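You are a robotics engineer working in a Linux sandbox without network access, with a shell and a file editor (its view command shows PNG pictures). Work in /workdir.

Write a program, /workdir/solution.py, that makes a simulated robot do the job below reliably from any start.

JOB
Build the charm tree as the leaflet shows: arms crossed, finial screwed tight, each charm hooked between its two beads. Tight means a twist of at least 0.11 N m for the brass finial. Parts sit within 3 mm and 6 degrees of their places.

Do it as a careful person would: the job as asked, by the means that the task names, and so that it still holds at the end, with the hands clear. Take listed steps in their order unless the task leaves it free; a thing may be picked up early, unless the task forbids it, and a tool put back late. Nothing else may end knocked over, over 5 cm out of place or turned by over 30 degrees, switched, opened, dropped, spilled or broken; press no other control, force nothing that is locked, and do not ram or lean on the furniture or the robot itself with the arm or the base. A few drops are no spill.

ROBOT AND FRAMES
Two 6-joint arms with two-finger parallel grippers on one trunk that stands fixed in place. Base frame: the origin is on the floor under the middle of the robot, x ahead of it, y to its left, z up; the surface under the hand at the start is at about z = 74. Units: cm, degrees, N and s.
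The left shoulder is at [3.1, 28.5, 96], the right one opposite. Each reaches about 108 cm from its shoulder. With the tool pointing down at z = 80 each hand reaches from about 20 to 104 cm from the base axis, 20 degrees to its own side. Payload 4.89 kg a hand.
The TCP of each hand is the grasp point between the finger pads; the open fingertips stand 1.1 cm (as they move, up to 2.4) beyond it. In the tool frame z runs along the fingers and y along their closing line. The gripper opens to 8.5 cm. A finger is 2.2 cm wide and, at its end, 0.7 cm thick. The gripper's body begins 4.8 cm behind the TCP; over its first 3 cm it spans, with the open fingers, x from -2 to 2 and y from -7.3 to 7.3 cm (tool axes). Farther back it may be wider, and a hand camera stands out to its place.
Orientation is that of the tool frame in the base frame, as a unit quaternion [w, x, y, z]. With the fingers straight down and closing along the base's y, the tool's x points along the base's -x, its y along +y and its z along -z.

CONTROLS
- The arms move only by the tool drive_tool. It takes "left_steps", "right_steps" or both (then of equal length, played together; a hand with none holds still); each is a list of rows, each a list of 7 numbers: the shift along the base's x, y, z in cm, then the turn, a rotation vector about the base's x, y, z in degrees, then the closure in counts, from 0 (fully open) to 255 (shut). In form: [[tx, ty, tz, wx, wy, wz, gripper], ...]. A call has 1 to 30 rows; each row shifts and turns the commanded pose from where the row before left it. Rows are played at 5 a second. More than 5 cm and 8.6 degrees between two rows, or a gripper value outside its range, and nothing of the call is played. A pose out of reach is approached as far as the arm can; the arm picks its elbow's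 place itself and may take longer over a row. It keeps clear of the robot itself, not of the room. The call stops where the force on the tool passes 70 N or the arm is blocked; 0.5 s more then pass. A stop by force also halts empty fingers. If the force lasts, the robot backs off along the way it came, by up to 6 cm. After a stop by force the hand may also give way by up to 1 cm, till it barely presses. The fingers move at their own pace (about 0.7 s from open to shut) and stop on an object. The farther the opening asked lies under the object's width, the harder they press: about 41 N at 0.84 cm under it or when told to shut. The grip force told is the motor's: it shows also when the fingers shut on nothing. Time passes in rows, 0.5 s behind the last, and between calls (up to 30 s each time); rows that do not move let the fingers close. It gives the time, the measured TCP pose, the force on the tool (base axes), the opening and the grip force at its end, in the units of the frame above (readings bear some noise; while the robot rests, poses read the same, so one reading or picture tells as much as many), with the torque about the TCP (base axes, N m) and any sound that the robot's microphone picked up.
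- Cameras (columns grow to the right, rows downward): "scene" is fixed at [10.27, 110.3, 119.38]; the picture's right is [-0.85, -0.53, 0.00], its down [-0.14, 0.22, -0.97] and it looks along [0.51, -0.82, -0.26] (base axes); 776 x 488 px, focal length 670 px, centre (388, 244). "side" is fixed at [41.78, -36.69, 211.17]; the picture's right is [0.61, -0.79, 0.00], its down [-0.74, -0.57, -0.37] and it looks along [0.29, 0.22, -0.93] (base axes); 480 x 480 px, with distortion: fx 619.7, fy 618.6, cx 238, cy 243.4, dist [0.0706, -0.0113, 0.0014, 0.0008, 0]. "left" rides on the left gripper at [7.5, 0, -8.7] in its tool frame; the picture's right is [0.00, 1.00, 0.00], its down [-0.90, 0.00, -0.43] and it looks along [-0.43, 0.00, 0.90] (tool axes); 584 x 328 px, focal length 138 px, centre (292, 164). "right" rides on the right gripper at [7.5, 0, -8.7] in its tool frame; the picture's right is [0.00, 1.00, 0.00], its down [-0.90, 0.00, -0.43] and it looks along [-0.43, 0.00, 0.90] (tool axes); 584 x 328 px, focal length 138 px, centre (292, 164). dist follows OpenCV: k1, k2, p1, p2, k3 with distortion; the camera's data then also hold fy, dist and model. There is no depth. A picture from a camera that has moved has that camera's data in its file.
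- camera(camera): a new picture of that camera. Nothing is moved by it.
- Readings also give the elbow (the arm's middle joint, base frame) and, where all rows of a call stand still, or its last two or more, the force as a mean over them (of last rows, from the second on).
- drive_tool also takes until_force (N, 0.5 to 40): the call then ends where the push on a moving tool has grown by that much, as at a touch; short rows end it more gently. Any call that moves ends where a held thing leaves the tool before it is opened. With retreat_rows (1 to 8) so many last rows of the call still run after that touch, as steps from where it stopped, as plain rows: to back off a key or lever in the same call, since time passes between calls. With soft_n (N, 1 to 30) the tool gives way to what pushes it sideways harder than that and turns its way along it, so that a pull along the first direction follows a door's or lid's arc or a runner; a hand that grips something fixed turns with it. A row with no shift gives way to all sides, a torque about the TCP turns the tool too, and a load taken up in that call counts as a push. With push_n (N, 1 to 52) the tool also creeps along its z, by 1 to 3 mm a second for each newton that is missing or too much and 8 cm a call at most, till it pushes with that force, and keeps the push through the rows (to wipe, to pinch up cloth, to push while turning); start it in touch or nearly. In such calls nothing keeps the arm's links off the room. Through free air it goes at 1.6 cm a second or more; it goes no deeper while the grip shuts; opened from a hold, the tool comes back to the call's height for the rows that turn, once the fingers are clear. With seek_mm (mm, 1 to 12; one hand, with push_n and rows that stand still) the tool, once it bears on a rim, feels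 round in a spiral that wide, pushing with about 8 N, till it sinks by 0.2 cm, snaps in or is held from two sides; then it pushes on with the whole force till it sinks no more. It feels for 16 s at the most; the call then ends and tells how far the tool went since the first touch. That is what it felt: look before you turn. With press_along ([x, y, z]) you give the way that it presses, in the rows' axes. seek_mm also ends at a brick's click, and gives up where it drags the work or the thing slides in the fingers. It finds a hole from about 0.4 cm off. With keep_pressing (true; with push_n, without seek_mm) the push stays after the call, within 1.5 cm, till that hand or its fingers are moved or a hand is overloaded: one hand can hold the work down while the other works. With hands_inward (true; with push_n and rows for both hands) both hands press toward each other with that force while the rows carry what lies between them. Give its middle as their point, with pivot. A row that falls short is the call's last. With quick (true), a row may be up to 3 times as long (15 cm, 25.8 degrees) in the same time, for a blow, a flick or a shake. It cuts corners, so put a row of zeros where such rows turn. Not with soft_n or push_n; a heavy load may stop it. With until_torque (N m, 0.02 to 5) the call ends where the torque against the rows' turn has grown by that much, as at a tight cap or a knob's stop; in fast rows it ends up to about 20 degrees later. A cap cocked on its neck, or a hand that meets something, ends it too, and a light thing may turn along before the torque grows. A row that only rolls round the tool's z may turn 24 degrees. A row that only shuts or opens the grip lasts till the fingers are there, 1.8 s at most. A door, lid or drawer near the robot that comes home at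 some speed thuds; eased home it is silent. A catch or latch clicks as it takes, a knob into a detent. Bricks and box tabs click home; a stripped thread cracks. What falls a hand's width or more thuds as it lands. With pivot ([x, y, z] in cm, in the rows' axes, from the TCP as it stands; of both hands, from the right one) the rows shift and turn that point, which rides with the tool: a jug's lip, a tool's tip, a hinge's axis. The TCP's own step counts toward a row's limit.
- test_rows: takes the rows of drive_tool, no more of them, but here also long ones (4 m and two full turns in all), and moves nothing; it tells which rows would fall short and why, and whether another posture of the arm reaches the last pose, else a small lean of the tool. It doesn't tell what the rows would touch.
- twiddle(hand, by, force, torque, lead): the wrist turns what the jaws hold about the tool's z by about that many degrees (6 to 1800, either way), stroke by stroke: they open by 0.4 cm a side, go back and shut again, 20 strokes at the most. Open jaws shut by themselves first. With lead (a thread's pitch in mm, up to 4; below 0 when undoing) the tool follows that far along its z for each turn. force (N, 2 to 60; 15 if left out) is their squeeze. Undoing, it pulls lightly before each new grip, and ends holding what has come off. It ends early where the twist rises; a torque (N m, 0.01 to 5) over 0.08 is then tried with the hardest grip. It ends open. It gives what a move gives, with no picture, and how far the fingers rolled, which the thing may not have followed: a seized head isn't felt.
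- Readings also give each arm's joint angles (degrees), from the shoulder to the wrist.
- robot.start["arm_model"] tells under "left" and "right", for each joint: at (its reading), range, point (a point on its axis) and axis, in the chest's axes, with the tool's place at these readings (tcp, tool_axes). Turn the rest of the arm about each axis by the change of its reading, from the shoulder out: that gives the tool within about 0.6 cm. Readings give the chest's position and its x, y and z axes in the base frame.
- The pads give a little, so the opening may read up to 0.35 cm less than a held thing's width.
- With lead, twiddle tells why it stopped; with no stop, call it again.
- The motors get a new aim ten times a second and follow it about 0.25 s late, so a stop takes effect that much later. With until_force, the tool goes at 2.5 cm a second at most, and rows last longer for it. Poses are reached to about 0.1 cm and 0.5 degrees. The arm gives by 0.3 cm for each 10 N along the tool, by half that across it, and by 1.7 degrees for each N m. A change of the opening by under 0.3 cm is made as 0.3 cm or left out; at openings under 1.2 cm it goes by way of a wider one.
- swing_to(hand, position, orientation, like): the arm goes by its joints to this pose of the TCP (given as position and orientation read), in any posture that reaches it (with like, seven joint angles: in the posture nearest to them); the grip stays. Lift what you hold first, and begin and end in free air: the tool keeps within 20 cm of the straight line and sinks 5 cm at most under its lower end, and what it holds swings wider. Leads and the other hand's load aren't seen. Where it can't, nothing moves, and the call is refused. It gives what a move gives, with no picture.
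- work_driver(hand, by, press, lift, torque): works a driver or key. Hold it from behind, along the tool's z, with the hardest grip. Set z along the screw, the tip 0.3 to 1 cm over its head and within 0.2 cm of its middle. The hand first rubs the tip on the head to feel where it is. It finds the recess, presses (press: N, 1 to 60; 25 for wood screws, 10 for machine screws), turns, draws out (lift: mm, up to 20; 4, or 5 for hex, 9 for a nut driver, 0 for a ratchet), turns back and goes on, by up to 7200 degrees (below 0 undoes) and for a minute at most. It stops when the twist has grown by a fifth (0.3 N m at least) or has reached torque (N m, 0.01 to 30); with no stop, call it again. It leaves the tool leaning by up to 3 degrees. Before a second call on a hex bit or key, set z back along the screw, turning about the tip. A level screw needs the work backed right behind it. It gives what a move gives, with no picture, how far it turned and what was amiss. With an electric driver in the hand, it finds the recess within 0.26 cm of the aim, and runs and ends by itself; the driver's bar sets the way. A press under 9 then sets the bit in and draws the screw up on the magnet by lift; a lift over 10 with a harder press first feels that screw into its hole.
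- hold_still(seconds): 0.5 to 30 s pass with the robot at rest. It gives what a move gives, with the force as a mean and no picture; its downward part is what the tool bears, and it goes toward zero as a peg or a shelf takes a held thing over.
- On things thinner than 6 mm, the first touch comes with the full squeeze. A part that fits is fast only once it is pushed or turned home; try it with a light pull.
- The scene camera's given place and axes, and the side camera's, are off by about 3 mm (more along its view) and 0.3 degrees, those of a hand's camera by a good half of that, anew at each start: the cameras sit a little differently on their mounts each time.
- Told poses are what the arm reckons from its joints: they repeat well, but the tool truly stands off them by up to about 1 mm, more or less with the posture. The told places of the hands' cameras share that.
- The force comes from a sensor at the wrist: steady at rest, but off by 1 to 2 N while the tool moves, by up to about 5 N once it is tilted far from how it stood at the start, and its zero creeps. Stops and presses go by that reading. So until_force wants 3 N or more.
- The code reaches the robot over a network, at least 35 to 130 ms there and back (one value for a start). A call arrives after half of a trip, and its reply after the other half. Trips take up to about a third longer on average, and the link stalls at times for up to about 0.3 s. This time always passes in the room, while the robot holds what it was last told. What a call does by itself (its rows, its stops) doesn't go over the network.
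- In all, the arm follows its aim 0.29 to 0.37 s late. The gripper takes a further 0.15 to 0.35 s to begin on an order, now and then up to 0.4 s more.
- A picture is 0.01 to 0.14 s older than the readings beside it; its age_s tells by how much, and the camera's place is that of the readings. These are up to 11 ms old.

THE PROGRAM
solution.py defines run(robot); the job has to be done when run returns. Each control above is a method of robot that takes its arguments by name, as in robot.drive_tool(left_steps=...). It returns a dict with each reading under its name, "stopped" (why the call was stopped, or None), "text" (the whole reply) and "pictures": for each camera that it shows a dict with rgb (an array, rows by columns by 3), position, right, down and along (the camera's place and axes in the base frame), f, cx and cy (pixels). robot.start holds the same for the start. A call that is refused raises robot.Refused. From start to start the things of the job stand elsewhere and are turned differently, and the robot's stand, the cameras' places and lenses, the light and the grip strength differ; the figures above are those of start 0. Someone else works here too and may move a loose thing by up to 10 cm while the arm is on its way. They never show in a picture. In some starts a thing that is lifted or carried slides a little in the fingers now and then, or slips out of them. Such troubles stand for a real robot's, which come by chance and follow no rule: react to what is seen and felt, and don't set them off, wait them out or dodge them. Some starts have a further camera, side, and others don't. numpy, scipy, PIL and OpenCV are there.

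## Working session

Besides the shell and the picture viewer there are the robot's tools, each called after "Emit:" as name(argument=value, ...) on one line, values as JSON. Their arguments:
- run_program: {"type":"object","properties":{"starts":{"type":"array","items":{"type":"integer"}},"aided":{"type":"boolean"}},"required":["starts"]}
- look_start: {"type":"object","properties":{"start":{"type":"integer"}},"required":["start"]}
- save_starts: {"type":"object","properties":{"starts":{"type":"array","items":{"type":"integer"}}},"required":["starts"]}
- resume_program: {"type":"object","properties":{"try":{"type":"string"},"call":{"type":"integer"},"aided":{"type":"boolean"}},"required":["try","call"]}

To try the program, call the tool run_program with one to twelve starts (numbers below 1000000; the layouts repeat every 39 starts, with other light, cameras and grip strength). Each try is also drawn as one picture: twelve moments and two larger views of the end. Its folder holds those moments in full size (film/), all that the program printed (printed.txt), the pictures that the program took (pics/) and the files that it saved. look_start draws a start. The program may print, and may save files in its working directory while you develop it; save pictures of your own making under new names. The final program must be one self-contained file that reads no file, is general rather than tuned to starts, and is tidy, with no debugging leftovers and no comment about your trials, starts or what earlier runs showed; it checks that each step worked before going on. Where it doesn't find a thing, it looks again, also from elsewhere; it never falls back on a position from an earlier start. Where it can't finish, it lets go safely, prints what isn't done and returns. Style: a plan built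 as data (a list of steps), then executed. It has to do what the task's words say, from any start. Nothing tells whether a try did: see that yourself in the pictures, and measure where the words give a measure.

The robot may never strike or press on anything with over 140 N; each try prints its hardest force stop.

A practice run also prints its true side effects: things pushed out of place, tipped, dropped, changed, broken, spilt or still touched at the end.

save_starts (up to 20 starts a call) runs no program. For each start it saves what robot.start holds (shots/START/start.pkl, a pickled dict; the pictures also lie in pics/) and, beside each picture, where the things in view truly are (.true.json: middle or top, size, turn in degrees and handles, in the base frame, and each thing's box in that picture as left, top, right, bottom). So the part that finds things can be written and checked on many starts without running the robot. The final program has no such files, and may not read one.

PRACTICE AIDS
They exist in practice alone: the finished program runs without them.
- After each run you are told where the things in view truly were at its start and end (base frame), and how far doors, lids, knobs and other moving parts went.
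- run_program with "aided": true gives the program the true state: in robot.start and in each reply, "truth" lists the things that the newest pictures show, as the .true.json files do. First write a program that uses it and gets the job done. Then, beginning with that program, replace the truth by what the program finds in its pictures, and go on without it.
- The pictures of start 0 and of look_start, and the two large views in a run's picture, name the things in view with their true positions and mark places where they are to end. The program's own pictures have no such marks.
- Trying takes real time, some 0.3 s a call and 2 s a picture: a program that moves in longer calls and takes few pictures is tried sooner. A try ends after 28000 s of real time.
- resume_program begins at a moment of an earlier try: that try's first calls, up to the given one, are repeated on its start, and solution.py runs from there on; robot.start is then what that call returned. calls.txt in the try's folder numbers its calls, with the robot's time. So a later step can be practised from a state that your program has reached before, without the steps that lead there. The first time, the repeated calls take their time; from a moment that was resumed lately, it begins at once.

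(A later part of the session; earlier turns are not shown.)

Emit:
run_program(starts=[17,5,22], aided=true)

```text
start 17: the program crashed; ended at 68 s after 20 calls; force stops 0; side effects: tree foot is still touched; picture: runs/028_start17/film.png
truly, at the start (base frame, cm): round black foot middle [74.2, -1.5, 75.8], turned 145.0 degrees; red mast middle [100.2, 24.8, 85.8], turned -71.0 degrees; beaded arm middle [68.3, 26.1, 74.7], turned -95.0 degrees; beaded arm middle [76.8, 24.7, 74.7], turned -98.0 degrees; red spacer middle [88.3, 29.4, 76.0], turned 50.0 degrees; yellow pouch charm middle [81.6, -19.7, 79.9], turned -97.0 degrees; yellow pouch charm middle [73.7, -26.9, 79.9], turned -97.0 degrees; red ball charm middle [67.7, -18.1, 79.9], turned -97.0 degrees; red ball charm middle [88.5, -20.5, 79.9], turned -97.0 degrees; green pouch charm middle [80.7, -27.7, 79.9], turned -97.0 degrees; green pouch charm middle [74.6, -18.9, 79.9], turned -97.0 degrees; blue ball charm middle [66.8, -26.1, 79.9], turned -97.0 degrees; blue ball charm middle [87.6, -28.5, 79.9], turned -97.0 degrees; brass finial middle [86.9, 21.7, 75.7], turned -74.0 degrees; charm block middle [77.6, -23.3, 75.5], turned -97.0 degrees
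truly, at the end (base frame, cm): round black foot middle [70.3, 3.8, 75.8], turned 150.0 degrees; red mast middle [100.2, 24.8, 85.8], turned -71.0 degrees; beaded arm middle [68.3, 26.1, 74.7], turned -95.0 degrees; beaded arm middle [76.8, 24.7, 74.7], turned -98.0 degrees; red spacer middle [88.3, 29.4, 76.0], turned 50.0 degrees; yellow pouch charm middle [81.6, -19.7, 79.9], turned -97.0 degrees; yellow pouch charm middle [73.7, -26.9, 79.9], turned -97.0 degrees; red ball charm middle [67.7, -18.1, 79.9], turned -97.0 degrees; red ball charm middle [88.5, -20.5, 79.9], turned -97.0 degrees; green pouch charm middle [80.7, -27.7, 79.9], turned -97.0 degrees; green pouch charm middle [74.6, -18.9, 79.9], turned -97.0 degrees; blue ball charm middle [66.8, -26.1, 79.9], turned -97.0 degrees; blue ball charm middle [87.6, -28.5, 79.9], turned -97.0 degrees; brass finial middle [86.9, 21.7, 75.7], turned -74.0 degrees; charm block middle [77.6, -23.3, 75.5], turned -97.0 degrees; mast block middle [100.2, 24.8, 75.3], turned -71.0 degrees
Traceback (most recent call last):
  File "solution.py", line 2015, in run
    PLAN[0].action(job, PLAN[0])
    ~~~~~~~~~~~~~~^^^^^^^^^^^^^^
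  File "solution.py", line 1990, in act
    try: step.action(self,s)
         ~~~~~~~~~~~^^^^^^^^
  File "solution.py", line 1781, in stand_foot
    self.fetch(step, self.site)
    ~~~~~~~~~~^^^^^^^^^^^^^^^^^
  File "solution.py", line 1675, in fetch
    return self.take(transfer)
           ~~~~~~~~~^^^^^^^^^^
  File "solution.py", line 1963, in new
    try: r=old(self,*a,**k)
           ~~~^^^^^^^^^^^^^
  File "solution.py", line 1617, in take
    self.guarded(hand, pose)
    ~~~~~~~~~~~~^^^^^^^^^^^^
  File "solution.py", line 1963, in new
    try: r=old(self,*a,**k)
           ~~~^^^^^^^^^^^^^
  File "solution.py", line 1369, in guarded
    raise Setback(f'the {hand} hand met something')
<run_path>.Setback: the right hand met something

start 5: the program ran to its end; ended at 1246 s after 496 calls; force stops 0; side effects: none; picture: runs/028_start5/film.png
truly, at the start (base frame, cm): round black foot middle [65.3, 1.4, 75.8], turned 32.0 degrees; red mast middle [86.5, 10.8, 85.8], turned -113.0 degrees; beaded arm middle [68.2, 26.4, 74.7], turned 87.0 degrees; beaded arm middle [79.0, 32.1, 74.7], turned -91.0 degrees; red spacer middle [62.2, 14.7, 76.0], turned 114.0 degrees; yellow pouch charm middle [78.2, -17.1, 79.9], turned -69.0 degrees; yellow pouch charm middle [74.5, -27.1, 79.9], turned -69.0 degrees; red ball charm middle [65.1, -22.2, 79.9], turned -69.0 degrees; red ball charm middle [84.7, -14.6, 79.9], turned -69.0 degrees; green pouch charm middle [81.0, -24.6, 79.9], turned -69.0 degrees; green pouch charm middle [71.6, -19.6, 79.9], turned -69.0 degrees; blue ball charm middle [68.0, -29.6, 79.9], turned -69.0 degrees; blue ball charm middle [87.6, -22.1, 79.9], turned -69.0 degrees; brass finial middle [104.0, 24.2, 75.7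], turned -58.0 degrees; charm block middle [76.3, -22.1, 75.5], turned -69.0 degrees; mast block middle [86.5, 10.8, 75.3], turned -113.0 degrees
truly, at the end (base frame, cm): round black foot middle [69.4, 1.6, 75.8], turned 0.0 degrees; red mast middle [87.9, 11.3, 85.8], turned -113.0 degrees; beaded arm middle [68.2, 26.4, 74.7], turned 87.0 degrees; beaded arm middle [79.0, 32.1, 74.7], turned -91.0 degrees; red spacer middle [62.2, 14.7, 76.0], turned 113.0 degrees; yellow pouch charm middle [78.2, -17.1, 79.9], turned -69.0 degrees; yellow pouch charm middle [74.5, -27.1, 79.9], turned -69.0 degrees; red ball charm middle [65.1, -22.2, 79.9], turned -69.0 degrees; red ball charm middle [84.7, -14.6, 79.9], turned -69.0 degrees; green pouch charm middle [81.0, -24.6, 79.9], turned -69.0 degrees; green pouch charm middle [71.6, -19.6, 79.9], turned -69.0 degrees; blue ball charm middle [68.0, -29.6, 79.9], turned -69.0 degrees; blue ball charm middle [87.6, -22.1, 79.9], turned -69.0 degrees; brass finial middle [69.4, -42.0, 75.7], turned -82.0 degrees
recover the finial is not rightly in the fingers
fetched finial err (0.01 -0.00 0.09) yaw 0.0 lean 0.1/6
fetched finial err (0.02 -0.04 -0.19) yaw 0.0 lean 0.4/1
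recover the right hand met something
recover the left hand met something
recover the left hand met something
fetched finial err (0.30 -0.11 0.08) yaw 0.0 lean 0.1/5
fetched finial err (0.01 -0.01 0.04) yaw 0.0 lean 0.2/0

start 22: the program ran to its end; ended at 1186 s after 486 calls; force stops 0; side effects: none; picture: runs/028_start22/film.png
truly, at the start (base frame, cm): round black foot middle [80.2, -0.1, 75.8], turned -2.0 degrees; red mast middle [94.5, 22.6, 85.8], turned -66.0 degrees; beaded arm middle [64.9, 25.9, 74.7], turned -82.0 degrees; beaded arm middle [74.8, 31.5, 74.7], turned -83.0 degrees; red spacer middle [86.3, 20.6, 76.0], turned 48.0 degrees; yellow pouch charm middle [81.3, -18.9, 79.9], turned -108.0 degrees; yellow pouch charm middle [72.1, -24.3, 79.9], turned -108.0 degrees; red ball charm middle [68.0, -14.5, 79.9], turned -108.0 degrees; red ball charm middle [87.9, -21.1, 79.9], turned -108.0 degrees; green pouch charm middle [78.8, -26.5, 79.9], turned -108.0 degrees; green pouch charm middle [74.7, -16.7, 79.9], turned -108.0 degrees; blue ball charm middle [65.5, -22.1, 79.9], turned -108.0 degrees; blue ball charm middle [85.4, -28.7, 79.9], turned -108.0 degrees; brass finial middle [94.5, 35.9, 75.7], turned -142.0 degrees; charm block middle [76.7, -21.6, 75.5], turned -108.0 degrees
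truly, at the end (base frame, cm): round black foot middle [75.3, 4.4, 75.8], turned -45.0 degrees; red mast middle [94.4, 22.5, 85.8], turned -66.0 degrees; beaded arm middle [64.9, 25.9, 74.7], turned -82.0 degrees; beaded arm middle [74.8, 31.5, 74.7], turned -83.0 degrees; red spacer middle [86.3, 20.6, 76.0], turned 48.0 degrees; yellow pouch charm middle [81.3, -18.9, 79.9], turned -108.0 degrees; yellow pouch charm middle [72.1, -24.3, 79.9], turned -108.0 degrees; red ball charm middle [68.0, -14.5, 79.9], turned -108.0 degrees; red ball charm middle [87.9, -21.1, 79.9], turned -108.0 degrees; green pouch charm middle [78.8, -26.5, 79.9], turned -108.0 degrees; green pouch charm middle [74.7, -16.7, 79.9], turned -108.0 degrees; blue ball charm middle [65.5, -22.1, 79.9], turned -108.0 degrees; blue ball charm middle [85.4, -28.7, 79.9], turned -108.0 degrees; brass finial middle [84.3, 37.5, 75.7], turned -153.0 degrees
lay there is something under the finial
fetched finial err (0.02 0.06 0.13) yaw 0.0 lean 0.5/7
fetched finial err (-0.03 -0.01 -0.16) yaw 0.0 lean 0.5/1
lay there is something under the finial
fetched finial err (-0.00 0.03 0.20) yaw 0.0 lean 0.9/5
fetched finial err (-0.01 0.06 -0.04) yaw 0.0 lean 0.8/1
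```

```bash
cd /workdir && grep -v "look v" runs/028_start5/log.txt | cut -c1-190 | sed -n 1,260p
```

```text
  21.8 c014 survey 16 things; tree 0 [] []
  21.8 c014 == STEP foot real 22
  21.8 c014   choose foot {} left cost 1.2 lean 0 tilt 0 width 4.00 closing 90 to lean 0 0.2s
  57.0 c017   locate 1 moved (0.06 0.05 0.00) foot err (0.03 0.06 0.00) yaw 0.4 lean 0.0/0 match 0.76
  61.5 c020   locate 1 moved (0.02 -0.01 0.00) foot err (0.05 0.05 0.00) yaw 0.4 lean 0.0/0 match 0.67
  64.0 c022   seen (-0.03 0.02 0.03 -0.14 0.14 -0.00) match 0.68 foot err (0.05 0.05 0.00) yaw 0.4 lean 0.0/0
  66.3 c024   seen (0.00 0.00 0.00 0.00 0.00 0.00) match 0.82 foot err (0.08 -0.00 -0.01) yaw 0.5 lean 0.1/0
  66.3 c024   gauge (0.00 0.00 0.00) turn -0.0 before foot err (0.08 -0.00 -0.01) yaw 0.5 lean 0.1/0 after foot err (0.08 -0.00 -0.01) yaw 0.5 lean 0.1/0
  66.3 c024   took foot left 4.0 F (0.2 -0.1 -12.0)
  66.3 c024   choose foot {} left cost 1.0 lean 0 tilt 0 width 4.00 closing 90 to lean 0 0.1s
  68.5 c026   seen (0.00 0.00 0.00 0.00 0.00 0.00) match 0.72 foot err (0.16 -0.04 0.06) yaw 0.3 lean 0.5/0
  68.5 c026   gauge (0.00 0.00 0.00) turn -0.0 before foot err (0.16 -0.04 0.06) yaw 0.3 lean 0.5/0 after foot err (0.16 -0.04 0.06) yaw 0.3 lean 0.5/0
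  72.5 c028   stop: stopped in row 9 (left hand): FORCE | [] ('(-0.4 0.4 -10.6)', '(69.48 1.54 74.01)', 4.0)
  78.0 c031   locate 1 moved (-0.03 -0.01 0.00) foot err (0.05 -0.07 0.00) yaw -0.2 lean 0.0/0 match 0.74
  78.0 c031   set down
  78.0 c031   choose finial {'rescue': True} left cost 8.7 lean 0 tilt 35 width 2.95 closing 90 to lean 90 0.7s
  86.8 c034   locate 1 moved (0.05 0.06 0.00) finial err (0.15 -0.04 0.00) yaw 0.0 lean 0.0/0 match 0.83
  91.3 c037   locate 1 moved (0.08 -0.02 0.00) finial err (0.22 -0.06 0.00) yaw 0.0 lean 0.0/0 match 0.82
  93.8 c039   seen (-0.01 0.01 -0.02 -0.00 -0.01 -0.01) match 0.53 finial err (0.22 0.04 0.00) yaw 0.0 lean 0.0/0
  96.0 c041   seen (0.00 0.00 0.00 0.00 0.00 0.00) match 0.66 finial err (0.15 0.04 -0.07) yaw 0.0 lean 0.2/0
  96.0 c041   gauge (0.00 0.00 0.00) turn 0.0 before finial err (0.15 0.04 -0.07) yaw 0.0 lean 0.2/0 after finial err (0.15 0.04 -0.07) yaw 0.0 lean 0.2/0
  96.0 c041   took finial left 2.96 F (-2.0 -0.1 -0.6)
  96.0 c041   choose finial {} left cost 7.6 lean 0 tilt 35 width 2.95 closing 90 to lean 90 0.2s
 101.0 c043   seen (0.00 0.00 0.00 0.00 0.00 0.00) match 0.59 finial err (0.04 -0.07 -0.08) yaw 0.0 lean 89.7/89
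 101.0 c043   gauge (0.00 0.00 0.00) turn 0.0 before finial err (0.04 -0.07 -0.08) yaw 0.0 lean 89.7/89 after finial err (0.04 -0.07 -0.08) yaw 0.0 lean 89.7/89
 105.2 c045   stop: stopped in row 9 (left hand): FORCE | [] ('(-0.6 1.2 3.6)', '(69.39 45.07 75.45)', 2.96)
 110.7 c048   locate 1 moved (-0.16 0.07 0.00) finial err (0.06 0.01 -0.01) yaw 0.0 lean 90.0/85 match 0.79
 110.7 c048   set down
 135.7 c056   study True loose (69.8 46.1 75.5) (69.8 46.2 75.5) finial err (0.10 0.13 -0.01) yaw 0.0 lean 90.0/85 match 0.79
 135.7 c056   choose finial {'rescue': True} left cost 10.7 lean 90 tilt 20 width 3.52 closing 150 to lean 90 1.2s
 151.4 c060   locate 1 moved (-0.04 -0.07 0.00) finial err (0.04 0.08 -0.01) yaw 0.0 lean 90.0/85 match 0.76
 156.0 c063   locate 1 moved (0.03 0.02 0.00) finial err (0.03 0.13 -0.01) yaw 0.0 lean 90.0/85 match 0.77
 158.5 c065   seen (0.01 -0.03 0.04 0.03 -0.02 -0.03) match 0.46 finial err (-0.07 0.13 -0.01) yaw 0.0 lean 90.0/85
 160.8 c067   seen (0.00 0.00 0.00 0.00 0.00 0.00) match 0.53 finial err (0.01 0.09 -0.03) yaw 0.0 lean 90.1/85
 160.8 c067   gauge (0.00 0.00 0.00) turn -0.0 before finial err (0.01 0.09 -0.03) yaw 0.0 lean 90.1/85 after finial err (0.01 0.09 -0.03) yaw 0.0 lean 90.1/85
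 160.8 c067   took finial left 3.47 F (-0.7 -1.3 -0.2)
 160.8 c067   choose finial {} left cost 3.7 lean 90 tilt 20 width 3.52 closing 150 to lean 90 0.5s
 166.9 c069   seen (0.00 0.00 0.00 0.00 0.00 0.00) match 0.42 finial err (0.08 0.06 0.00) yaw 0.0 lean 89.9/84
 166.9 c069   gauge (0.00 -0.00 0.00) turn -0.0 before finial err (0.08 0.06 0.00) yaw 0.0 lean 89.9/84 after finial err (0.08 0.06 0.00) yaw 0.0 lean 89.9/84
 176.7 c074   locate 1 moved (0.02 -0.02 0.00) finial err (0.09 0.06 -0.01) yaw 0.0 lean 90.0/85 match 0.81
 176.7 c074   set down
 176.7 c074 == LAID 0 mast block (83.4 6.2 75.5) lean 90
 231.2 c097   study True loose (83.4 6.2 75.5) (83.5 6.1 75.5) finial err (0.21 0.01 -0.01) yaw 0.0 lean 90.0/85 match 0.77
 231.2 c097 survey 16 things; tree 1 [] ['finial']
 231.2 c097   choose finial {} None 0.1s
 231.2 c097   choose finial {'rescue': True} right cost 11.6 lean 90 tilt 20 width 3.52 closing 150 to lean 90 1.1s
 252.0 c101   locate 1 moved (-0.20 -0.13 0.00) finial err (0.01 -0.10 -0.01) yaw 0.0 lean 90.0/85 match 0.83
 256.6 c104   locate 1 moved (-0.03 -0.08 0.00) finial err (-0.03 -0.13 -0.01) yaw 0.0 lean 90.0/85 match 0.83
 259.1 c105 SETBACK in feel_grip the finial is not rightly in the fingers
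 259.1 c105 SETBACK in take the finial is not rightly in the fingers
 259.1 c105 !! SETBACK recover the finial is not rightly in the fingers
 316.8 c131   study True loose (83.4 6.0 75.5) (83.9 6.3 75.5) finial err (0.11 0.05 -0.01) yaw 0.0 lean 90.0/85 match 0.80
 316.8 c131 survey 16 things; tree 1 [] ['finial']
 316.8 c131   choose finial {} None 0.1s
 316.8 c131   choose finial {'rescue': True} left cost 13.9 lean 90 tilt 40 width 3.17 closing 60 to lean 90 20.0s
 345.5 c134   locate 1 moved (-0.18 -0.05 0.00) finial err (-0.06 -0.01 -0.01) yaw 0.0 lean 90.0/85 match 0.82
 350.0 c137   locate 1 moved (-0.10 -0.02 0.00) finial err (-0.16 -0.04 -0.01) yaw 0.0 lean 90.0/85 match 0.72
 352.3 c139   seen (-0.12 -0.02 0.11 0.00 0.03 -0.03) match 0.28 finial err (-0.16 -0.04 -0.01) yaw 0.0 lean 90.0/85
 354.6 c141   seen (0.09 -0.04 -0.08 0.02 0.05 -0.02) match 0.33 finial err (0.01 -0.02 -0.03) yaw 0.0 lean 90.1/85
 354.6 c141   gauge (-0.03 0.04 0.12) turn 0.0 before finial err (0.01 -0.02 -0.03) yaw 0.0 lean 90.1/85 after finial err (-0.01 0.03 0.09) yaw 0.0 lean 90.1/85
 354.6 c141   took finial left 3.07 F (-1.5 -2.0 -0.4)
 354.6 c141   choose finial {} left cost 4.2 lean 90 tilt 40 width 3.17 closing 60 to lean 90 18.4s
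 391.0 c143   seen (0.00 0.00 0.00 0.00 0.00 0.00) match 0.44 finial err (-0.03 -0.07 0.16) yaw 0.0 lean 89.6/85
 391.0 c143   gauge (0.00 0.00 0.00) turn 0.0 before finial err (-0.03 -0.07 0.16) yaw 0.0 lean 89.6/85 after finial err (-0.03 -0.07 0.16) yaw 0.0 lean 89.6/85
 394.7 c145   stop: stopped in row 7 (left hand): FORCE | [] ('(0.1 -1.6 1.5)', '(65.29 45.53 75.60)', 3.04)
 400.2 c148   locate 1 moved (-0.09 0.04 0.00) finial err (-0.13 -0.01 -0.01) yaw 0.0 lean 90.0/85 match 0.75
 400.2 c148   set down
 400.2 c148   choose finial {} left cost 3.1 lean 90 tilt 40 width 2.95 closing 90 to lean 0 0.5s
 406.8 c151   locate 1 moved (0.04 -0.04 0.00) finial err (-0.08 -0.05 -0.01) yaw 0.0 lean 90.0/85 match 0.81
 411.3 c154   locate 1 moved (-0.02 0.06 0.00) finial err (-0.11 0.01 -0.01) yaw 0.0 lean 90.0/85 match 0.83
 413.9 c156   seen (0.01 -0.02 0.02 0.02 0.00 0.02) match 0.36 finial err (-0.01 0.11 -0.01) yaw 0.0 lean 90.0/85
 416.3 c158   seen (0.00 0.00 0.00 0.00 0.00 0.00) match 0.48 finial err (0.04 0.02 -0.03) yaw 0.0 lean 90.2/85
 416.3 c158   gauge (0.00 0.00 0.00) turn -0.0 before finial err (0.04 0.02 -0.03) yaw 0.0 lean 90.2/85 after finial err (0.04 0.02 -0.03) yaw 0.0 lean 90.2/85
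 416.3 c158   took finial left 2.96 F (-1.5 1.3 0.2)
 416.3 c158   choose finial {} left cost 1.4 lean 90 tilt 40 width 2.95 closing 90 to lean 0 0.1s
 424.8 c161   seen (0.00 0.00 0.00 0.00 0.00 0.00) match 0.45 finial err (0.01 -0.00 0.09) yaw 0.0 lean 0.1/6
 424.8 c161   gauge (0.00 0.00 0.00) turn 0.0 before finial err (0.01 -0.00 0.09) yaw 0.0 lean 0.1/6 after finial err (0.01 -0.00 0.09) yaw 0.0 lean 0.1/6
 424.8 c161 == FETCHED finial err (0.01 -0.00 0.09) yaw 0.0 lean 0.1/6
 424.8 c161   choose finial {} left cost 2.6 lean 0 tilt 50 width 2.95 closing 90 to lean 0 0.2s
 430.7 c163   seen (0.00 0.00 0.00 0.00 0.00 0.00) match 0.48 finial err (0.05 -0.04 -0.01) yaw 0.0 lean 0.0/6
 430.7 c163   gauge (0.00 0.00 0.00) turn 0.0 before finial err (0.05 -0.04 -0.01) yaw 0.0 lean 0.0/6 after finial err (0.05 -0.04 -0.01) yaw 0.0 lean 0.0/6
 435.3 c165   stop: stopped in row 7 (left hand): FORCE | [] ('(-0.5 0.2 3.3)', '(64.77 46.43 74.12)', 2.96)
 440.8 c168   locate 1 moved (0.01 -0.06 0.00) finial err (-0.02 0.07 0.00) yaw 0.0 lean 0.0/0 match 0.83
 440.8 c168   set down
 440.8 c168   choose finial {'rescue': True} None 1.1s
 467.0 c176   study True loose (64.8 46.4 75.1) (64.8 46.4 75.1) finial err (-0.05 0.06 0.00) yaw 0.0 lean 0.0/0 match 0.80
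 467.0 c176   choose finial {'rescue': True} left cost 3.0 lean 0 tilt 20 width 2.95 closing 90 to lean 0 3.3s
 486.0 c180   locate 1 moved (0.02 0.03 0.00) finial err (-0.03 0.09 0.00) yaw 0.0 lean 0.0/0 match 0.83
 490.5 c183   locate 1 moved (-0.05 0.07 0.00) finial err (-0.08 0.17 0.00) yaw 0.0 lean 0.0/0 match 0.86
 493.0 c185   seen (-0.03 -0.03 -0.07 -0.02 -0.01 0.01) match 0.48 finial err (-0.18 0.07 0.00) yaw 0.0 lean 0.0/0
 495.2 c187   seen (0.00 0.00 0.00 0.00 0.00 0.00) match 0.56 finial err (-0.03 0.03 -0.06) yaw 0.0 lean 0.2/0
 495.2 c187   gauge (0.00 0.00 0.00) turn 0.0 before finial err (-0.03 0.03 -0.06) yaw 0.0 lean 0.2/0 after finial err (-0.03 0.03 -0.06) yaw 0.0 lean 0.2/0
 495.2 c187   took finial left 3.01 F (0.3 -1.3 -0.5)
 495.2 c187   choose finial {} left cost 2.4 lean 0 tilt 20 width 2.95 closing 90 to lean 0 2.4s
 509.2 c190   seen (0.09 0.01 0.22 -0.01 0.00 0.00) match 0.47 finial err (0.09 0.05 0.12) yaw 0.0 lean 0.2/0
 509.2 c190   gauge (-0.01 0.01 -0.24) turn 0.0 before finial err (0.09 0.05 0.12) yaw 0.0 lean 0.2/0 after finial err (0.08 0.06 -0.12) yaw 0.0 lean 0.2/0
 519.1 c195   locate 1 moved (-0.09 -0.02 0.00) finial err (0.04 0.06 0.00) yaw 0.0 lean 0.0/0 match 0.86
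 519.1 c195   set down
 519.1 c195 == LAID 1 charm block (62.8 -28.8 75.1) lean 0
 582.0 c220   study True loose (62.8 -28.8 75.1) (62.8 -28.8 75.1) finial err (0.02 0.10 0.00) yaw 0.0 lean 0.0/0 match 0.80
 582.0 c220 survey 16 things; tree 1 [] []
 582.0 c220   choose finial {} left cost 2.2 lean 0 tilt 20 width 2.95 closing 90 to lean 0 1.2s
 598.8 c225   locate 1 moved (-0.08 -0.07 0.00) finial err (-0.06 0.04 0.00) yaw 0.0 lean 0.0/0 match 0.83
 603.2 c228   locate 1 moved (-0.05 0.03 0.00) finial err (-0.10 0.07 0.00) yaw 0.0 lean 0.0/0 match 0.73
 605.8 c230   seen (-0.01 -0.03 -0.03 0.02 -0.01 0.01) match 0.34 finial err (-0.10 0.07 0.00) yaw 0.0 lean 0.0/0
 608.1 c232   seen (-0.05 -0.03 0.18 0.02 0.00 0.01) match 0.39 finial err (-0.05 -0.13 0.05) yaw 0.0 lean 0.1/0
 608.1 c232   gauge (-0.00 0.03 -0.18) turn 0.0 before finial err (-0.05 -0.13 0.05) yaw 0.0 lean 0.1/0 after finial err (-0.05 -0.10 -0.13) yaw 0.0 lean 0.1/0
 608.1 c232   took finial left 2.96 F (-1.5 0.2 -1.0)
 608.1 c232   choose finial {} left cost 1.2 lean 0 tilt 20 width 2.95 closing 90 to lean 0 0.8s
 614.3 c234   seen (0.00 0.00 0.00 0.00 0.00 0.00) match 0.58 finial err (0.02 -0.04 -0.19) yaw 0.0 lean 0.4/1
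 614.3 c234   gauge (0.00 -0.00 0.00) turn 0.0 before finial err (0.02 -0.04 -0.19) yaw 0.0 lean 0.4/1 after finial err (0.02 -0.04 -0.19) yaw 0.0 lean 0.4/1
 614.3 c234 == FETCHED finial err (0.02 -0.04 -0.19) yaw 0.0 lean 0.4/1
 614.3 c234   choose finial {} left cost 2.7 lean 0 tilt 20 width 2.95 closing 90 to lean 0 0.2s
 619.3 c236   seen (0.00 0.00 0.00 0.00 0.00 0.00) match 0.61 finial err (0.12 -0.02 -0.20) yaw 0.0 lean 0.3/0
 619.3 c236   gauge (0.00 0.00 0.00) turn 0.0 before finial err (0.12 -0.02 -0.20) yaw 0.0 lean 0.3/0 after finial err (0.12 -0.02 -0.20) yaw 0.0 lean 0.3/0
 629.0 c241   locate 1 moved (-0.06 0.05 0.00) finial err (-0.01 0.05 0.00) yaw 0.0 lean 0.0/0 match 0.88
 629.0 c241   set down
 629.0 c241   choose finial {'rescue': True} left cost 9.4 lean 0 tilt 35 width 2.95 closing 90 to lean 90 1.9s
 635.9 c244   locate 1 moved (0.10 -0.03 0.00) finial err (0.08 0.01 0.00) yaw 0.0 lean 0.0/0 match 0.83
 640.5 c247   locate 1 moved (0.01 0.01 0.00) finial err (0.09 0.02 0.00) yaw 0.0 lean 0.0/0 match 0.82
 642.9 c249   seen (-0.01 0.01 -0.01 0.00 -0.02 -0.01) match 0.55 finial err (0.09 0.02 0.00) yaw 0.0 lean 0.0/0
 645.2 c251   seen (0.00 0.00 0.00 0.00 0.00 0.00) match 0.72 finial err (0.15 -0.04 -0.02) yaw 0.0 lean 0.2/0
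 645.2 c251   gauge (0.00 0.00 0.00) turn -0.0 before finial err (0.15 -0.04 -0.02) yaw 0.0 lean 0.2/0 after finial err (0.15 -0.04 -0.02) yaw 0.0 lean 0.2/0
 645.2 c251   took finial left 3.01 F (-1.8 0.3 -0.6)
 645.2 c251   choose finial {} left cost 7.5 lean 0 tilt 35 width 2.95 closing 90 to lean 90 0.2s
 651.0 c253   seen (0.00 0.00 0.00 0.00 0.00 0.00) match 0.59 finial err (0.03 0.06 -0.07) yaw 0.0 lean 90.0/90
 651.0 c253   gauge (0.00 0.00 0.00) turn -0.0 before finial err (0.03 0.06 -0.07) yaw 0.0 lean 90.0/90 after finial err (0.03 0.06 -0.07) yaw 0.0 lean 90.0/90
 655.1 c255   stop: stopped in row 8 (left hand): FORCE | [] ('(-2.1 1.2 2.0)', '(71.08 45.03 75.45)', 3.01)
 660.4 c258   locate 1 moved (0.51 0.25 0.00) finial err (0.05 0.05 -0.01) yaw 0.0 lean 90.0/85 match 0.79
 660.4 c258   set down
 687.1 c266   study True loose (71.0 46.2 75.5) (70.9 46.4 75.5) finial err (-0.06 0.18 -0.01) yaw 0.0 lean 90.0/85 match 0.82
 687.1 c266   choose finial {'rescue': True} left cost 8.9 lean 90 tilt 20 width 3.52 closing 150 to lean 90 0.7s
 692.3 c269   locate 1 moved (0.04 -0.18 0.00) finial err (-0.03 -0.00 -0.01) yaw 0.0 lean 90.0/85 match 0.81
 696.8 c272   locate 1 moved (0.04 0.07 0.00) finial err (-0.04 0.04 -0.01) yaw 0.0 lean 90.0/85 match 0.76
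 699.3 c274   seen (-0.01 -0.05 -0.01 0.04 0.02 -0.03) match 0.64 finial err (0.06 0.04 -0.01) yaw 0.0 lean 90.0/86
 701.6 c276   seen (0.00 0.00 0.00 0.00 0.00 0.00) match 0.71 finial err (0.05 -0.02 -0.02) yaw 0.0 lean 89.9/86
 701.6 c276   gauge (0.00 0.00 0.00) turn 0.0 before finial err (0.05 -0.02 -0.02) yaw 0.0 lean 89.9/86 after finial err (0.05 -0.02 -0.02) yaw 0.0 lean 89.9/86
 701.6 c276   took finial left 3.47 F (0.0 0.4 -0.6)
 701.6 c276   choose finial {} left cost 1.9 lean 90 tilt 20 width 3.52 closing 150 to lean 90 0.1s
 706.4 c278   seen (0.00 0.00 0.00 0.00 0.00 0.00) match 0.67 finial err (0.05 -0.05 -0.01) yaw 0.0 lean 90.1/86
 706.4 c278   gauge (0.00 -0.00 0.00) turn 0.0 before finial err (0.05 -0.05 -0.01) yaw 0.0 lean 90.1/86 after finial err (0.05 -0.05 -0.01) yaw 0.0 lean 90.1/86
 710.5 c280   stop: stopped in row 9 (left hand): FORCE | [] ('(-0.7 0.3 0.7)', '(83.13 15.39 75.53)', 3.47)
 716.0 c283   locate 1 moved (-0.05 0.03 0.00) finial err (-0.05 -0.02 -0.01) yaw 0.0 lean 90.0/85 match 0.79
 716.0 c283   set down
 716.0 c283 == LAID 2 mast block (82.2 14.7 75.5) lean 90
 772.3 c306   study True loose (82.2 14.7 75.5) (82.2 14.8 75.5) finial err (-0.07 0.07 0.11) yaw 0.0 lean 81.8/85 match 0.80
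 772.3 c306 survey 16 things; tree 1 [] ['finial']
 772.3 c306   choose finial {} None 0.4s
 772.3 c306   choose finial {'rescue': True} right cost 10.8 lean 82 tilt 32 width 3.13 closing 105 to lean 30 2.5s
 798.6 c310   locate 1 moved (-0.25 -0.15 0.00) finial err (-0.32 -0.08 0.11) yaw 0.0 lean 81.8/85 match 0.75
 803.0 c312   stop: stopped in row 13 (right hand): FORCE | [] 
 803.0 c312 SETBACK in guarded the right hand met something
 803.0 c312 SETBACK in take the right hand met something
 803.0 c312 !! SETBACK recover the right hand met something
 857.8 c334   study True loose (82.0 14.7 75.5) (82.1 14.7 75.5) finial err (-0.21 -0.05 -0.01) yaw 0.0 lean 90.0/85 match 0.81
 857.8 c334 survey 16 things; tree 1 [] ['finial']
 857.8 c334   choose finial {} left cost 6.5 lean 90 tilt 40 width 2.95 closing 90 to lean 0 0.5s
 866.9 c337   locate 1 moved (0.08 0.02 0.00) finial err (-0.13 -0.03 -0.01) yaw 0.0 lean 90.0/85 match 0.79
 871.2 c339   stop: stopped in row 12 (left hand): FORCE | [] 
 871.2 c339 SETBACK in guarded the left hand met something
 871.2 c339 SETBACK in take the left hand met something
 871.2 c339 !! SETBACK recover the left hand met something
 927.6 c362   study True loose (82.2 14.7 75.5) (82.1 14.7 75.5) finial err (-0.21 -0.04 -0.01) yaw 0.0 lean 90.0/85 match 0.81
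 927.6 c362 survey 16 things; tree 1 [] ['finial']
 927.6 c362   choose finial {} left cost 6.8 lean 90 tilt 40 width 2.95 closing 90 to lean 0 0.5s
 936.6 c365   locate 1 moved (0.13 0.06 0.00) finial err (-0.07 0.02 -0.01) yaw 0.0 lean 90.0/85 match 0.81
 940.9 c367   stop: stopped in row 12 (left hand): FORCE | [] 
 940.9 c367 SETBACK in guarded the left hand met something
 940.9 c367 SETBACK in take the left hand met something
 940.9 c367 !! SETBACK recover the left hand met something
 989.1 c389   study True loose (86.5 10.7 85.6) (87.1 11.2 85.6) mast err (-0.07 0.02 0.05) yaw -0.6 lean 0.0/0 match 0.69
1012.2 c396   study True loose (82.2 14.8 75.5) (82.1 14.7 75.5) finial err (-0.20 -0.06 -0.01) yaw 0.0 lean 90.0/85 match 0.80
1012.2 c396 survey 16 things; tree 1 [] ['finial']
1012.2 c396   choose finial {} left cost 3.5 lean 90 tilt 55 width 2.95 closing 90 to lean 0 0.9s
1031.7 c401   locate 1 moved (0.10 0.12 0.00) finial err (-0.10 0.06 -0.01) yaw 0.0 lean 90.0/85 match 0.77
1036.4 c404   locate 1 moved (-0.01 0.04 0.00) finial err (-0.11 0.10 -0.01) yaw 0.0 lean 90.0/85 match 0.79
1038.9 c406   seen (0.16 -0.03 -0.09 -0.01 0.01 0.05) match 0.38 finial err (-0.11 0.10 -0.31) yaw 0.0 lean 90.0/85
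1041.2 c408   seen (0.00 0.00 0.00 0.00 0.00 0.00) match 0.40 finial err (-0.08 -0.08 -0.30) yaw 0.0 lean 90.0/85
1041.2 c408   gauge (0.00 0.00 0.00) turn 0.0 before finial err (-0.08 -0.08 -0.30) yaw 0.0 lean 90.0/85 after finial err (-0.08 -0.08 -0.30) yaw 0.0 lean 90.0/85
1042.8 c410   seen (0.00 0.00 0.00 0.00 0.00 0.00) match 0.44 finial err (-0.04 -0.10 -0.31) yaw 0.0 lean 90.2/85
1042.8 c410   gauge (0.00 0.00 0.00) turn 0.0 before finial err (-0.04 -0.10 -0.31) yaw 0.0 lean 90.2/85 after finial err (-0.04 -0.10 -0.31) yaw 0.0 lean 90.2/85
1042.8 c410   took finial left 2.96 F (-2.2 -2.7 -0.5)
1042.8 c410   choose finial {} left cost 1.1 lean 90 tilt 55 width 2.95 closing 90 to lean 0 0.5s
1050.3 c412   seen (0.00 0.00 0.00 0.00 0.00 0.00) match 0.49 finial err (0.30 -0.11 0.08) yaw 0.0 lean 0.1/5
1050.3 c412   gauge (0.00 0.00 0.00) turn 0.0 before finial err (0.30 -0.11 0.08) yaw 0.0 lean 0.1/5 after finial err (0.30 -0.11 0.08) yaw 0.0 lean 0.1/5
1050.3 c412 == FETCHED finial err (0.30 -0.11 0.08) yaw 0.0 lean 0.1/5
1050.3 c412   choose finial {} left cost 2.5 lean 0 tilt 35 width 2.95 closing 90 to lean 0 0.2s
1055.6 c414   seen (0.00 0.00 0.00 0.00 0.00 0.00) match 0.46 finial err (0.15 0.19 0.09) yaw 0.0 lean 0.2/5
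1055.6 c414   gauge (0.00 0.00 0.00) turn 0.0 before finial err (0.15 0.19 0.09) yaw 0.0 lean 0.2/5 after finial err (0.15 0.19 0.09) yaw 0.0 lean 0.2/5
1059.2 c416   stop: stopped in row 7 (left hand): FORCE | [] ('(-0.6 -1.8 0.4)', '(64.78 46.54 74.18)', 2.96)
1064.5 c419   locate 1 moved (-0.08 -0.09 0.00) finial err (0.10 0.15 0.00) yaw 0.0 lean 0.0/0 match 0.84
1064.5 c419   set down
1064.5 c419   choose finial {'rescue': True} None 1.0s
1091.2 c427   study True loose (64.7 46.4 75.1) (64.7 46.4 75.1) finial err (0.07 0.07 0.00) yaw 0.0 lean 0.0/0 match 0.83
1091.2 c427   choose finial {'rescue': True} left cost 2.0 lean 0 tilt 0 width 2.95 closing 90 to lean 0 0.5s
1103.0 c431   locate 1 moved (-0.01 -0.02 0.00) finial err (0.06 0.05 0.00) yaw 0.0 lean 0.0/0 match 0.84
1107.4 c434   locate 1 moved (-0.03 -0.02 0.00) finial err (0.03 0.03 0.00) yaw 0.0 lean 0.0/0 match 0.82
1109.9 c436   seen (0.00 -0.00 0.04 0.00 0.00 0.00) match 0.39 finial err (0.03 -0.07 0.00) yaw 0.0 lean 0.0/0
1112.2 c438   seen (0.00 0.00 0.00 0.00 0.00 0.00) match 0.51 finial err (0.09 0.06 0.02) yaw 0.0 lean 0.0/0
1112.2 c438   gauge (0.00 0.00 0.00) turn 0.0 before finial err (0.09 0.06 0.02) yaw 0.0 lean 0.0/0 after finial err (0.09 0.06 0.02) yaw 0.0 lean 0.0/0
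1112.2 c438   took finial left 2.91 F (0.0 0.4 -0.5)
1112.2 c438   choose finial {} left cost 2.0 lean 0 tilt 0 width 2.95 closing 90 to lean 0 0.1s
1117.1 c440   seen (0.00 0.00 0.00 0.00 0.00 0.00) match 0.38 finial err (-0.03 -0.01 0.29) yaw 0.0 lean 0.3/0
1117.1 c440   gauge (0.00 0.00 0.00) turn 0.0 before finial err (-0.03 -0.01 0.29) yaw 0.0 lean 0.3/0 after finial err (-0.03 -0.01 0.29) yaw 0.0 lean 0.3/0
1120.8 c442   stop: stopped in row 7 (left hand): FORCE | [] ('(0.0 -0.3 0.6)', '(68.18 10.60 74.25)', 2.91)
1126.3 c445   locate 1 moved (0.01 0.08 0.00) finial err (-0.01 0.08 0.00) yaw 0.0 lean 0.0/0 match 0.85
1126.3 c445   set down
1126.3 c445 == LAID 3 foot (68.2 10.7 75.1) lean 0
1176.5 c468   study True loose (87.1 11.2 85.6) (87.9 11.3 85.6) mast err (-0.02 -0.05 0.05) yaw -3.2 lean 0.0/0 match 0.67
1199.5 c475   study True loose (68.2 10.7 75.1) (68.1 10.6 75.1) finial err (-0.06 -0.02 0.00) yaw 0.0 lean 0.0/0 match 0.73
1199.5 c475 survey 16 things; tree 1 [] []
1199.5 c475   choose finial {} right cost 0.9 lean 0 tilt 0 width 2.95 closing 90 to lean 0 0.5s
1214.4 c479   locate 1 moved (0.04 -0.02 0.00) finial err (-0.02 -0.04 0.00) yaw 0.0 lean 0.0/0 match 0.78
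1218.9 c482   locate 1 moved (-0.02 -0.07 0.00) finial err (-0.04 -0.11 0.00) yaw 0.0 lean 0.0/0 match 0.73
1221.4 c484   seen (-0.00 0.00 0.08 0.00 0.01 0.00) match 0.35 finial err (-0.04 -0.11 0.00) yaw 0.0 lean 0.0/0
1223.7 c486   seen (0.00 0.00 0.00 0.00 0.00 0.00) match 0.47 finial err (-0.05 -0.03 -0.02) yaw 0.0 lean 0.3/0
1223.7 c486   gauge (0.00 0.00 0.00) turn -0.0 before finial err (-0.05 -0.03 -0.02) yaw 0.0 lean 0.3/0 after finial err (-0.05 -0.03 -0.02) yaw 0.0 lean 0.3/0
1223.7 c486   took finial right 2.96 F (-1.3 0.1 0.6)
1223.7 c486   choose finial {} right cost 0.8 lean 0 tilt 0 width 2.95 closing 90 to lean 0 0.1s
1227.3 c488   seen (0.00 0.00 0.00 0.00 0.00 0.00) match 0.47 finial err (0.01 -0.01 0.04) yaw 0.0 lean 0.2/0
1227.3 c488   gauge (0.00 0.00 0.00) turn -0.0 before finial err (0.01 -0.01 0.04) yaw 0.0 lean 0.2/0 after finial err (0.01 -0.01 0.04) yaw 0.0 lean 0.2/0
1227.3 c488 == FETCHED finial err (0.01 -0.01 0.04) yaw 0.0 lean 0.2/0
1227.3 c488   choose finial {} right cost 2.2 lean 0 tilt 0 width 2.95 closing 90 to lean 0 0.3s
1233.0 c490   seen (0.00 0.00 0.00 0.00 0.00 0.00) match 0.50 finial err (-0.06 0.07 0.01) yaw 0.0 lean 0.4/1
1233.0 c490   gauge (0.00 0.00 0.00) turn -0.0 before finial err (-0.06 0.07 0.01) yaw 0.0 lean 0.4/1 after finial err (-0.06 0.07 0.01) yaw 0.0 lean 0.4/1
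1236.9 c492   stop: stopped in row 8 (right hand): FORCE | [] ('(-1.0 0.3 2.3)', '(69.32 -41.99 74.01)', 2.96)
1242.4 c495   locate 1 moved (-0.03 -0.05 0.00) finial err (-0.12 -0.03 0.00) yaw 0.0 lean 0.0/0 match 0.80
1242.4 c495   set down
```

```bash
cd /workdir && grep -E "choose|SETBACK|LAID|FETCHED|study|took" runs/028_start22/log.txt | cut -c1-170; grep -B3 "met something" runs/028_start5/log.txt | grep "look v"
```

```text
  22.6 c014   choose foot {} right cost 1.2 lean 0 tilt 0 width 4.00 closing 90 to lean 0 0.2s
  73.0 c025   took foot right 4.0 F (0.2 0.3 -12.7)
  73.0 c025   choose foot {} right cost 1.0 lean 0 tilt 0 width 4.00 closing 90 to lean 0 0.1s
  84.5 c032   choose finial {'rescue': True} left cost 9.1 lean 0 tilt 35 width 2.95 closing 90 to lean 90 7.3s
 112.5 c043   took finial left 2.95 F (0.2 -0.2 -1.4)
 112.5 c043   choose finial {} left cost 8.0 lean 0 tilt 35 width 2.95 closing 90 to lean 90 6.1s
 161.9 c056 look v019 right study-new (67.9 -33.4 81.5) tilt 0
 166.6 c058 look v020 right study-new (68.2 -35.9 80.9) tilt 25
 179.2 c061 look v021 right study-new (68.2 -31.0 80.9) tilt 25
 179.2 c061   study True loose (67.9 -33.4 75.5) (67.9 -33.4 75.5) finial err (-0.13 0.01 -0.01) yaw 0.0 lean 90.0/85 match 0.77
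 179.2 c061   choose finial {'rescue': True} left cost 10.8 lean 90 tilt 20 width 3.17 closing 120 to lean 90 4.3s
 208.2 c073   took finial left 3.08 F (-0.2 -0.2 -1.2)
 208.2 c073   choose finial {} left cost 3.5 lean 90 tilt 20 width 3.17 closing 120 to lean 90 4.7s
 229.9 c079 SETBACK in set_down there is something under the finial
 229.9 c079 !! SETBACK lay there is something under the finial
 231.2 c080   choose finial {} left cost 9.8 lean 90 tilt 20 width 3.17 closing 120 to lean 90 3.3s
 299.2 c106 look v035 left study-new (64.6 -32.0 80.9) tilt 25
 307.8 c109 look v036 left study-new (64.0 -32.1 81.0) tilt 25
 311.7 c111 look v037 left study-new (62.2 -34.6 80.9) tilt 25
 311.7 c111   study True loose (64.8 -34.6 75.5) (64.7 -34.5 75.5) finial err (-0.11 0.01 -0.01) yaw 0.0 lean 90.0/85 match 0.79
 311.7 c111   choose finial {'rescue': True} left cost 11.6 lean 90 tilt 20 width 3.23 closing 135 to lean 90 3.1s
 330.6 c121   took finial left 3.0 F (0.1 -0.4 -0.8)
 330.6 c121   choose finial {} left cost 4.0 lean 90 tilt 20 width 3.23 closing 135 to lean 90 3.6s
 355.5 c129 == LAID 0 mast block (91.1 26.8 75.5) lean 90
 394.6 c147 look v050 left study-new (88.6 26.9 80.8) tilt 25
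 398.8 c149 look v051 left study-new (91.4 29.3 81.0) tilt 25
 413.4 c153 look v052 left study-new (89.1 28.4 80.9) tilt 25
 413.4 c153   study True loose (91.1 26.8 75.5) (91.0 26.8 75.5) finial err (-0.23 0.05 -0.01) yaw 0.0 lean 90.0/85 match 0.80
 413.4 c153   choose finial {} None 0.3s
 413.4 c153   choose finial {'rescue': True} left cost 10.9 lean 90 tilt 20 width 3.23 closing 135 to lean 90 0.5s
 441.7 c164   took finial left 3.0 F (0.8 -0.5 -1.0)
 441.7 c164   choose finial {} left cost 3.8 lean 90 tilt 20 width 3.23 closing 135 to lean 90 0.1s
 452.6 c171   choose finial {} left cost 2.9 lean 90 tilt 40 width 2.95 closing 90 to lean 0 0.4s
 467.1 c181   took finial left 2.92 F (0.7 -0.8 -1.4)
 467.1 c181   choose finial {} left cost 1.2 lean 90 tilt 40 width 2.95 closing 90 to lean 0 0.1s
 472.4 c183 == FETCHED finial err (0.02 0.06 0.13) yaw 0.0 lean 0.5/7
 472.4 c183   choose finial {} left cost 2.6 lean 1 tilt 50 width 2.95 closing 90 to lean 0 0.5s
 494.7 c191   choose finial {'rescue': True} None 2.2s
 504.7 c194 look v066 left study-new (64.0 -32.1 80.6) tilt 25
 511.4 c196 look v067 left study-new (62.3 -34.0 80.6) tilt 25
 519.9 c199 look v068 left study-new (62.2 -34.5 80.5) tilt 25
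 519.9 c199   study True loose (64.8 -34.5 75.1) (64.8 -34.5 75.1) finial err (-0.06 0.01 0.00) yaw 0.0 lean 0.0/0 match 0.81
 519.9 c199   choose finial {'rescue': True} right cost 2.4 lean 0 tilt 20 width 2.95 closing 90 to lean 0 2.1s
 548.0 c211   took finial right 3.0 F (0.2 0.3 -0.9)
 548.0 c211   choose finial {} right cost 1.8 lean 0 tilt 20 width 2.95 closing 90 to lean 0 1.3s
 564.7 c218 == LAID 1 charm block (62.7 -16.7 75.1) lean 0
 599.2 c235 look v081 left study-new (60.2 -16.6 80.5) tilt 25
 608.3 c238 look v082 left study-new (60.2 -16.2 80.5) tilt 25
 614.2 c240 look v083 left study-new (61.3 -12.4 79.0) tilt 50
 614.2 c240   study True loose (62.7 -16.7 75.1) (62.7 -16.7 75.1) finial err (-0.03 -0.01 0.00) yaw 0.0 lean 0.0/0 match 0.84
 614.2 c240   choose finial {} left cost 2.5 lean 0 tilt 20 width 2.95 closing 90 to lean 1 1.4s
 631.8 c250   took finial left 2.95 F (0.8 0.0 -1.0)
 631.8 c250   choose finial {} left cost 0.9 lean 0 tilt 20 width 2.95 closing 90 to lean 1 0.6s
 636.6 c252 == FETCHED finial err (-0.03 -0.01 -0.16) yaw 0.0 lean 0.5/1
 636.6 c252   choose finial {} left cost 1.9 lean 1 tilt 21 width 2.95 closing 90 to lean 0 0.2s
 651.4 c259   choose finial {'rescue': True} right cost 6.4 lean 0 tilt 35 width 2.95 closing 90 to lean 90 1.9s
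 676.7 c271   took finial right 2.95 F (0.5 0.3 -1.3)
 676.7 c271   choose finial {} right cost 4.7 lean 0 tilt 35 width 2.95 closing 90 to lean 90 0.1s
 702.8 c282 look v097 right study-new (73.0 -35.6 80.9) tilt 25
 710.6 c285 look v098 right study-new (71.8 -37.8 80.9) tilt 25
 714.1 c287 look v099 right study-new (68.8 -37.5 81.0) tilt 25
 714.1 c287   study True loose (70.5 -35.6 75.5) (70.6 -35.5 75.5) finial err (-0.04 -0.07 -0.01) yaw 0.0 lean 90.0/90 match 0.80
 714.1 c287   choose finial {'rescue': True} left cost 10.9 lean 90 tilt 40 width 3.40 closing 180 to lean 90 7.4s
 746.0 c299   took finial left 3.36 F (0.9 -1.3 -0.8)
 746.0 c299   choose finial {} left cost 2.8 lean 90 tilt 40 width 3.40 closing 180 to lean 90 7.0s
 774.5 c305 SETBACK in set_down there is something under the finial
 774.5 c305 !! SETBACK lay there is something under the finial
 775.8 c306   choose finial {} left cost 10.4 lean 90 tilt 41 width 3.40 closing 180 to lean 90 3.9s
 845.2 c333 look v113 left study-new (64.9 -32.1 80.8) tilt 25
 854.5 c336 look v114 left study-new (64.4 -32.3 81.0) tilt 25
 858.4 c338 look v115 left study-new (62.6 -34.6 80.9) tilt 25
 858.4 c338   study True loose (65.2 -34.7 75.5) (65.1 -34.8 75.5) finial err (-0.07 -0.13 -0.01) yaw 0.0 lean 90.0/85 match 0.81
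 858.4 c338   choose finial {'rescue': True} left cost 11.2 lean 90 tilt 40 width 3.58 closing 165 to lean 90 4.6s
 876.8 c348   took finial left 3.55 F (1.0 -0.8 -1.2)
 876.8 c348   choose finial {} left cost 3.5 lean 90 tilt 40 width 3.58 closing 165 to lean 90 4.4s
 903.4 c356 == LAID 2 mast block (91.6 26.8 75.5) lean 90
 941.8 c374 look v128 left study-new (89.0 26.8 81.0) tilt 25
 946.5 c376 look v129 left study-new (91.9 29.3 80.9) tilt 25
 957.6 c379 look v130 left study-new (90.3 29.0 80.9) tilt 25
 957.6 c379   study True loose (91.6 26.8 75.5) (91.5 26.9 75.5) finial err (-0.12 -0.04 -0.01) yaw 0.0 lean 90.0/85 match 0.80
 957.6 c379   choose finial {} None 0.3s
 957.6 c379   choose finial {'rescue': True} left cost 11.0 lean 90 tilt 20 width 3.58 closing 165 to lean 90 0.5s
 983.1 c390   took finial left 3.55 F (0.1 -1.0 -0.7)
 983.1 c390   choose finial {} left cost 3.8 lean 90 tilt 20 width 3.58 closing 165 to lean 90 0.1s
 995.8 c397   choose finial {} left cost 2.8 lean 90 tilt 40 width 2.95 closing 90 to lean 1 0.3s
1010.5 c407   took finial left 2.92 F (0.2 0.4 -1.7)
1010.5 c407   choose finial {} left cost 1.2 lean 90 tilt 40 width 2.95 closing 90 to lean 1 0.1s
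1014.7 c409 == FETCHED finial err (-0.00 0.03 0.20) yaw 0.0 lean 0.9/5
1014.7 c409   choose finial {} left cost 2.5 lean 1 tilt 50 width 2.95 closing 90 to lean 0 0.7s
1034.6 c417   choose finial {'rescue': True} None 2.2s
1044.3 c420 look v144 left study-new (64.5 -32.1 80.5) tilt 25
1052.7 c423 look v145 left study-new (65.0 -32.0 80.6) tilt 25
1056.5 c425 look v146 left study-new (62.7 -34.6 80.6) tilt 25
1056.5 c425   study True loose (65.3 -34.5 75.1) (65.4 -34.5 75.1) finial err (-0.04 -0.02 0.00) yaw 0.0 lean 0.0/0 match 0.83
1056.5 c425   choose finial {'rescue': True} right cost 1.9 lean 0 tilt 0 width 2.95 closing 90 to lean 0 0.9s
1084.2 c437   took finial right 2.95 F (0.1 -0.5 -1.4)
1084.2 c437   choose finial {} right cost 1.8 lean 0 tilt 0 width 2.95 closing 90 to lean 0 0.3s
1099.5 c444 == LAID 3 foot (82.9 -0.8 75.1) lean 0
1133.4 c461 look v159 left study-new (80.3 -0.7 80.6) tilt 25
1137.7 c463 look v160 left study-new (83.2 1.7 80.6) tilt 25
1147.2 c466 look v161 left study-new (83.0 -0.8 81.0) tilt 0
1147.2 c466   study True loose (82.9 -0.8 75.1) (82.9 -0.9 75.1) finial err (-0.03 -0.05 0.00) yaw 0.0 lean 0.0/0 match 0.79
1147.2 c466   choose finial {} left cost 1.0 lean 0 tilt 0 width 2.95 closing 90 to lean 1 0.3s
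1165.0 c476   took finial left 2.95 F (0.4 -0.3 -1.2)
1165.0 c476   choose finial {} left cost 0.9 lean 0 tilt 0 width 2.95 closing 90 to lean 1 0.1s
1167.6 c478 == FETCHED finial err (-0.01 0.06 -0.04) yaw 0.0 lean 0.8/1
1167.6 c478   choose finial {} left cost 2.8 lean 1 tilt 1 width 2.95 closing 90 to lean 0 0.2s
 798.6 c310 look v110 right take-new (78.0 13.4 81.9) tilt 32
 866.9 c337 look v120 left take-new (77.8 11.6 81.3) tilt 40
 936.6 c365 look v130 left take-new (77.8 11.5 81.2) tilt 40
```

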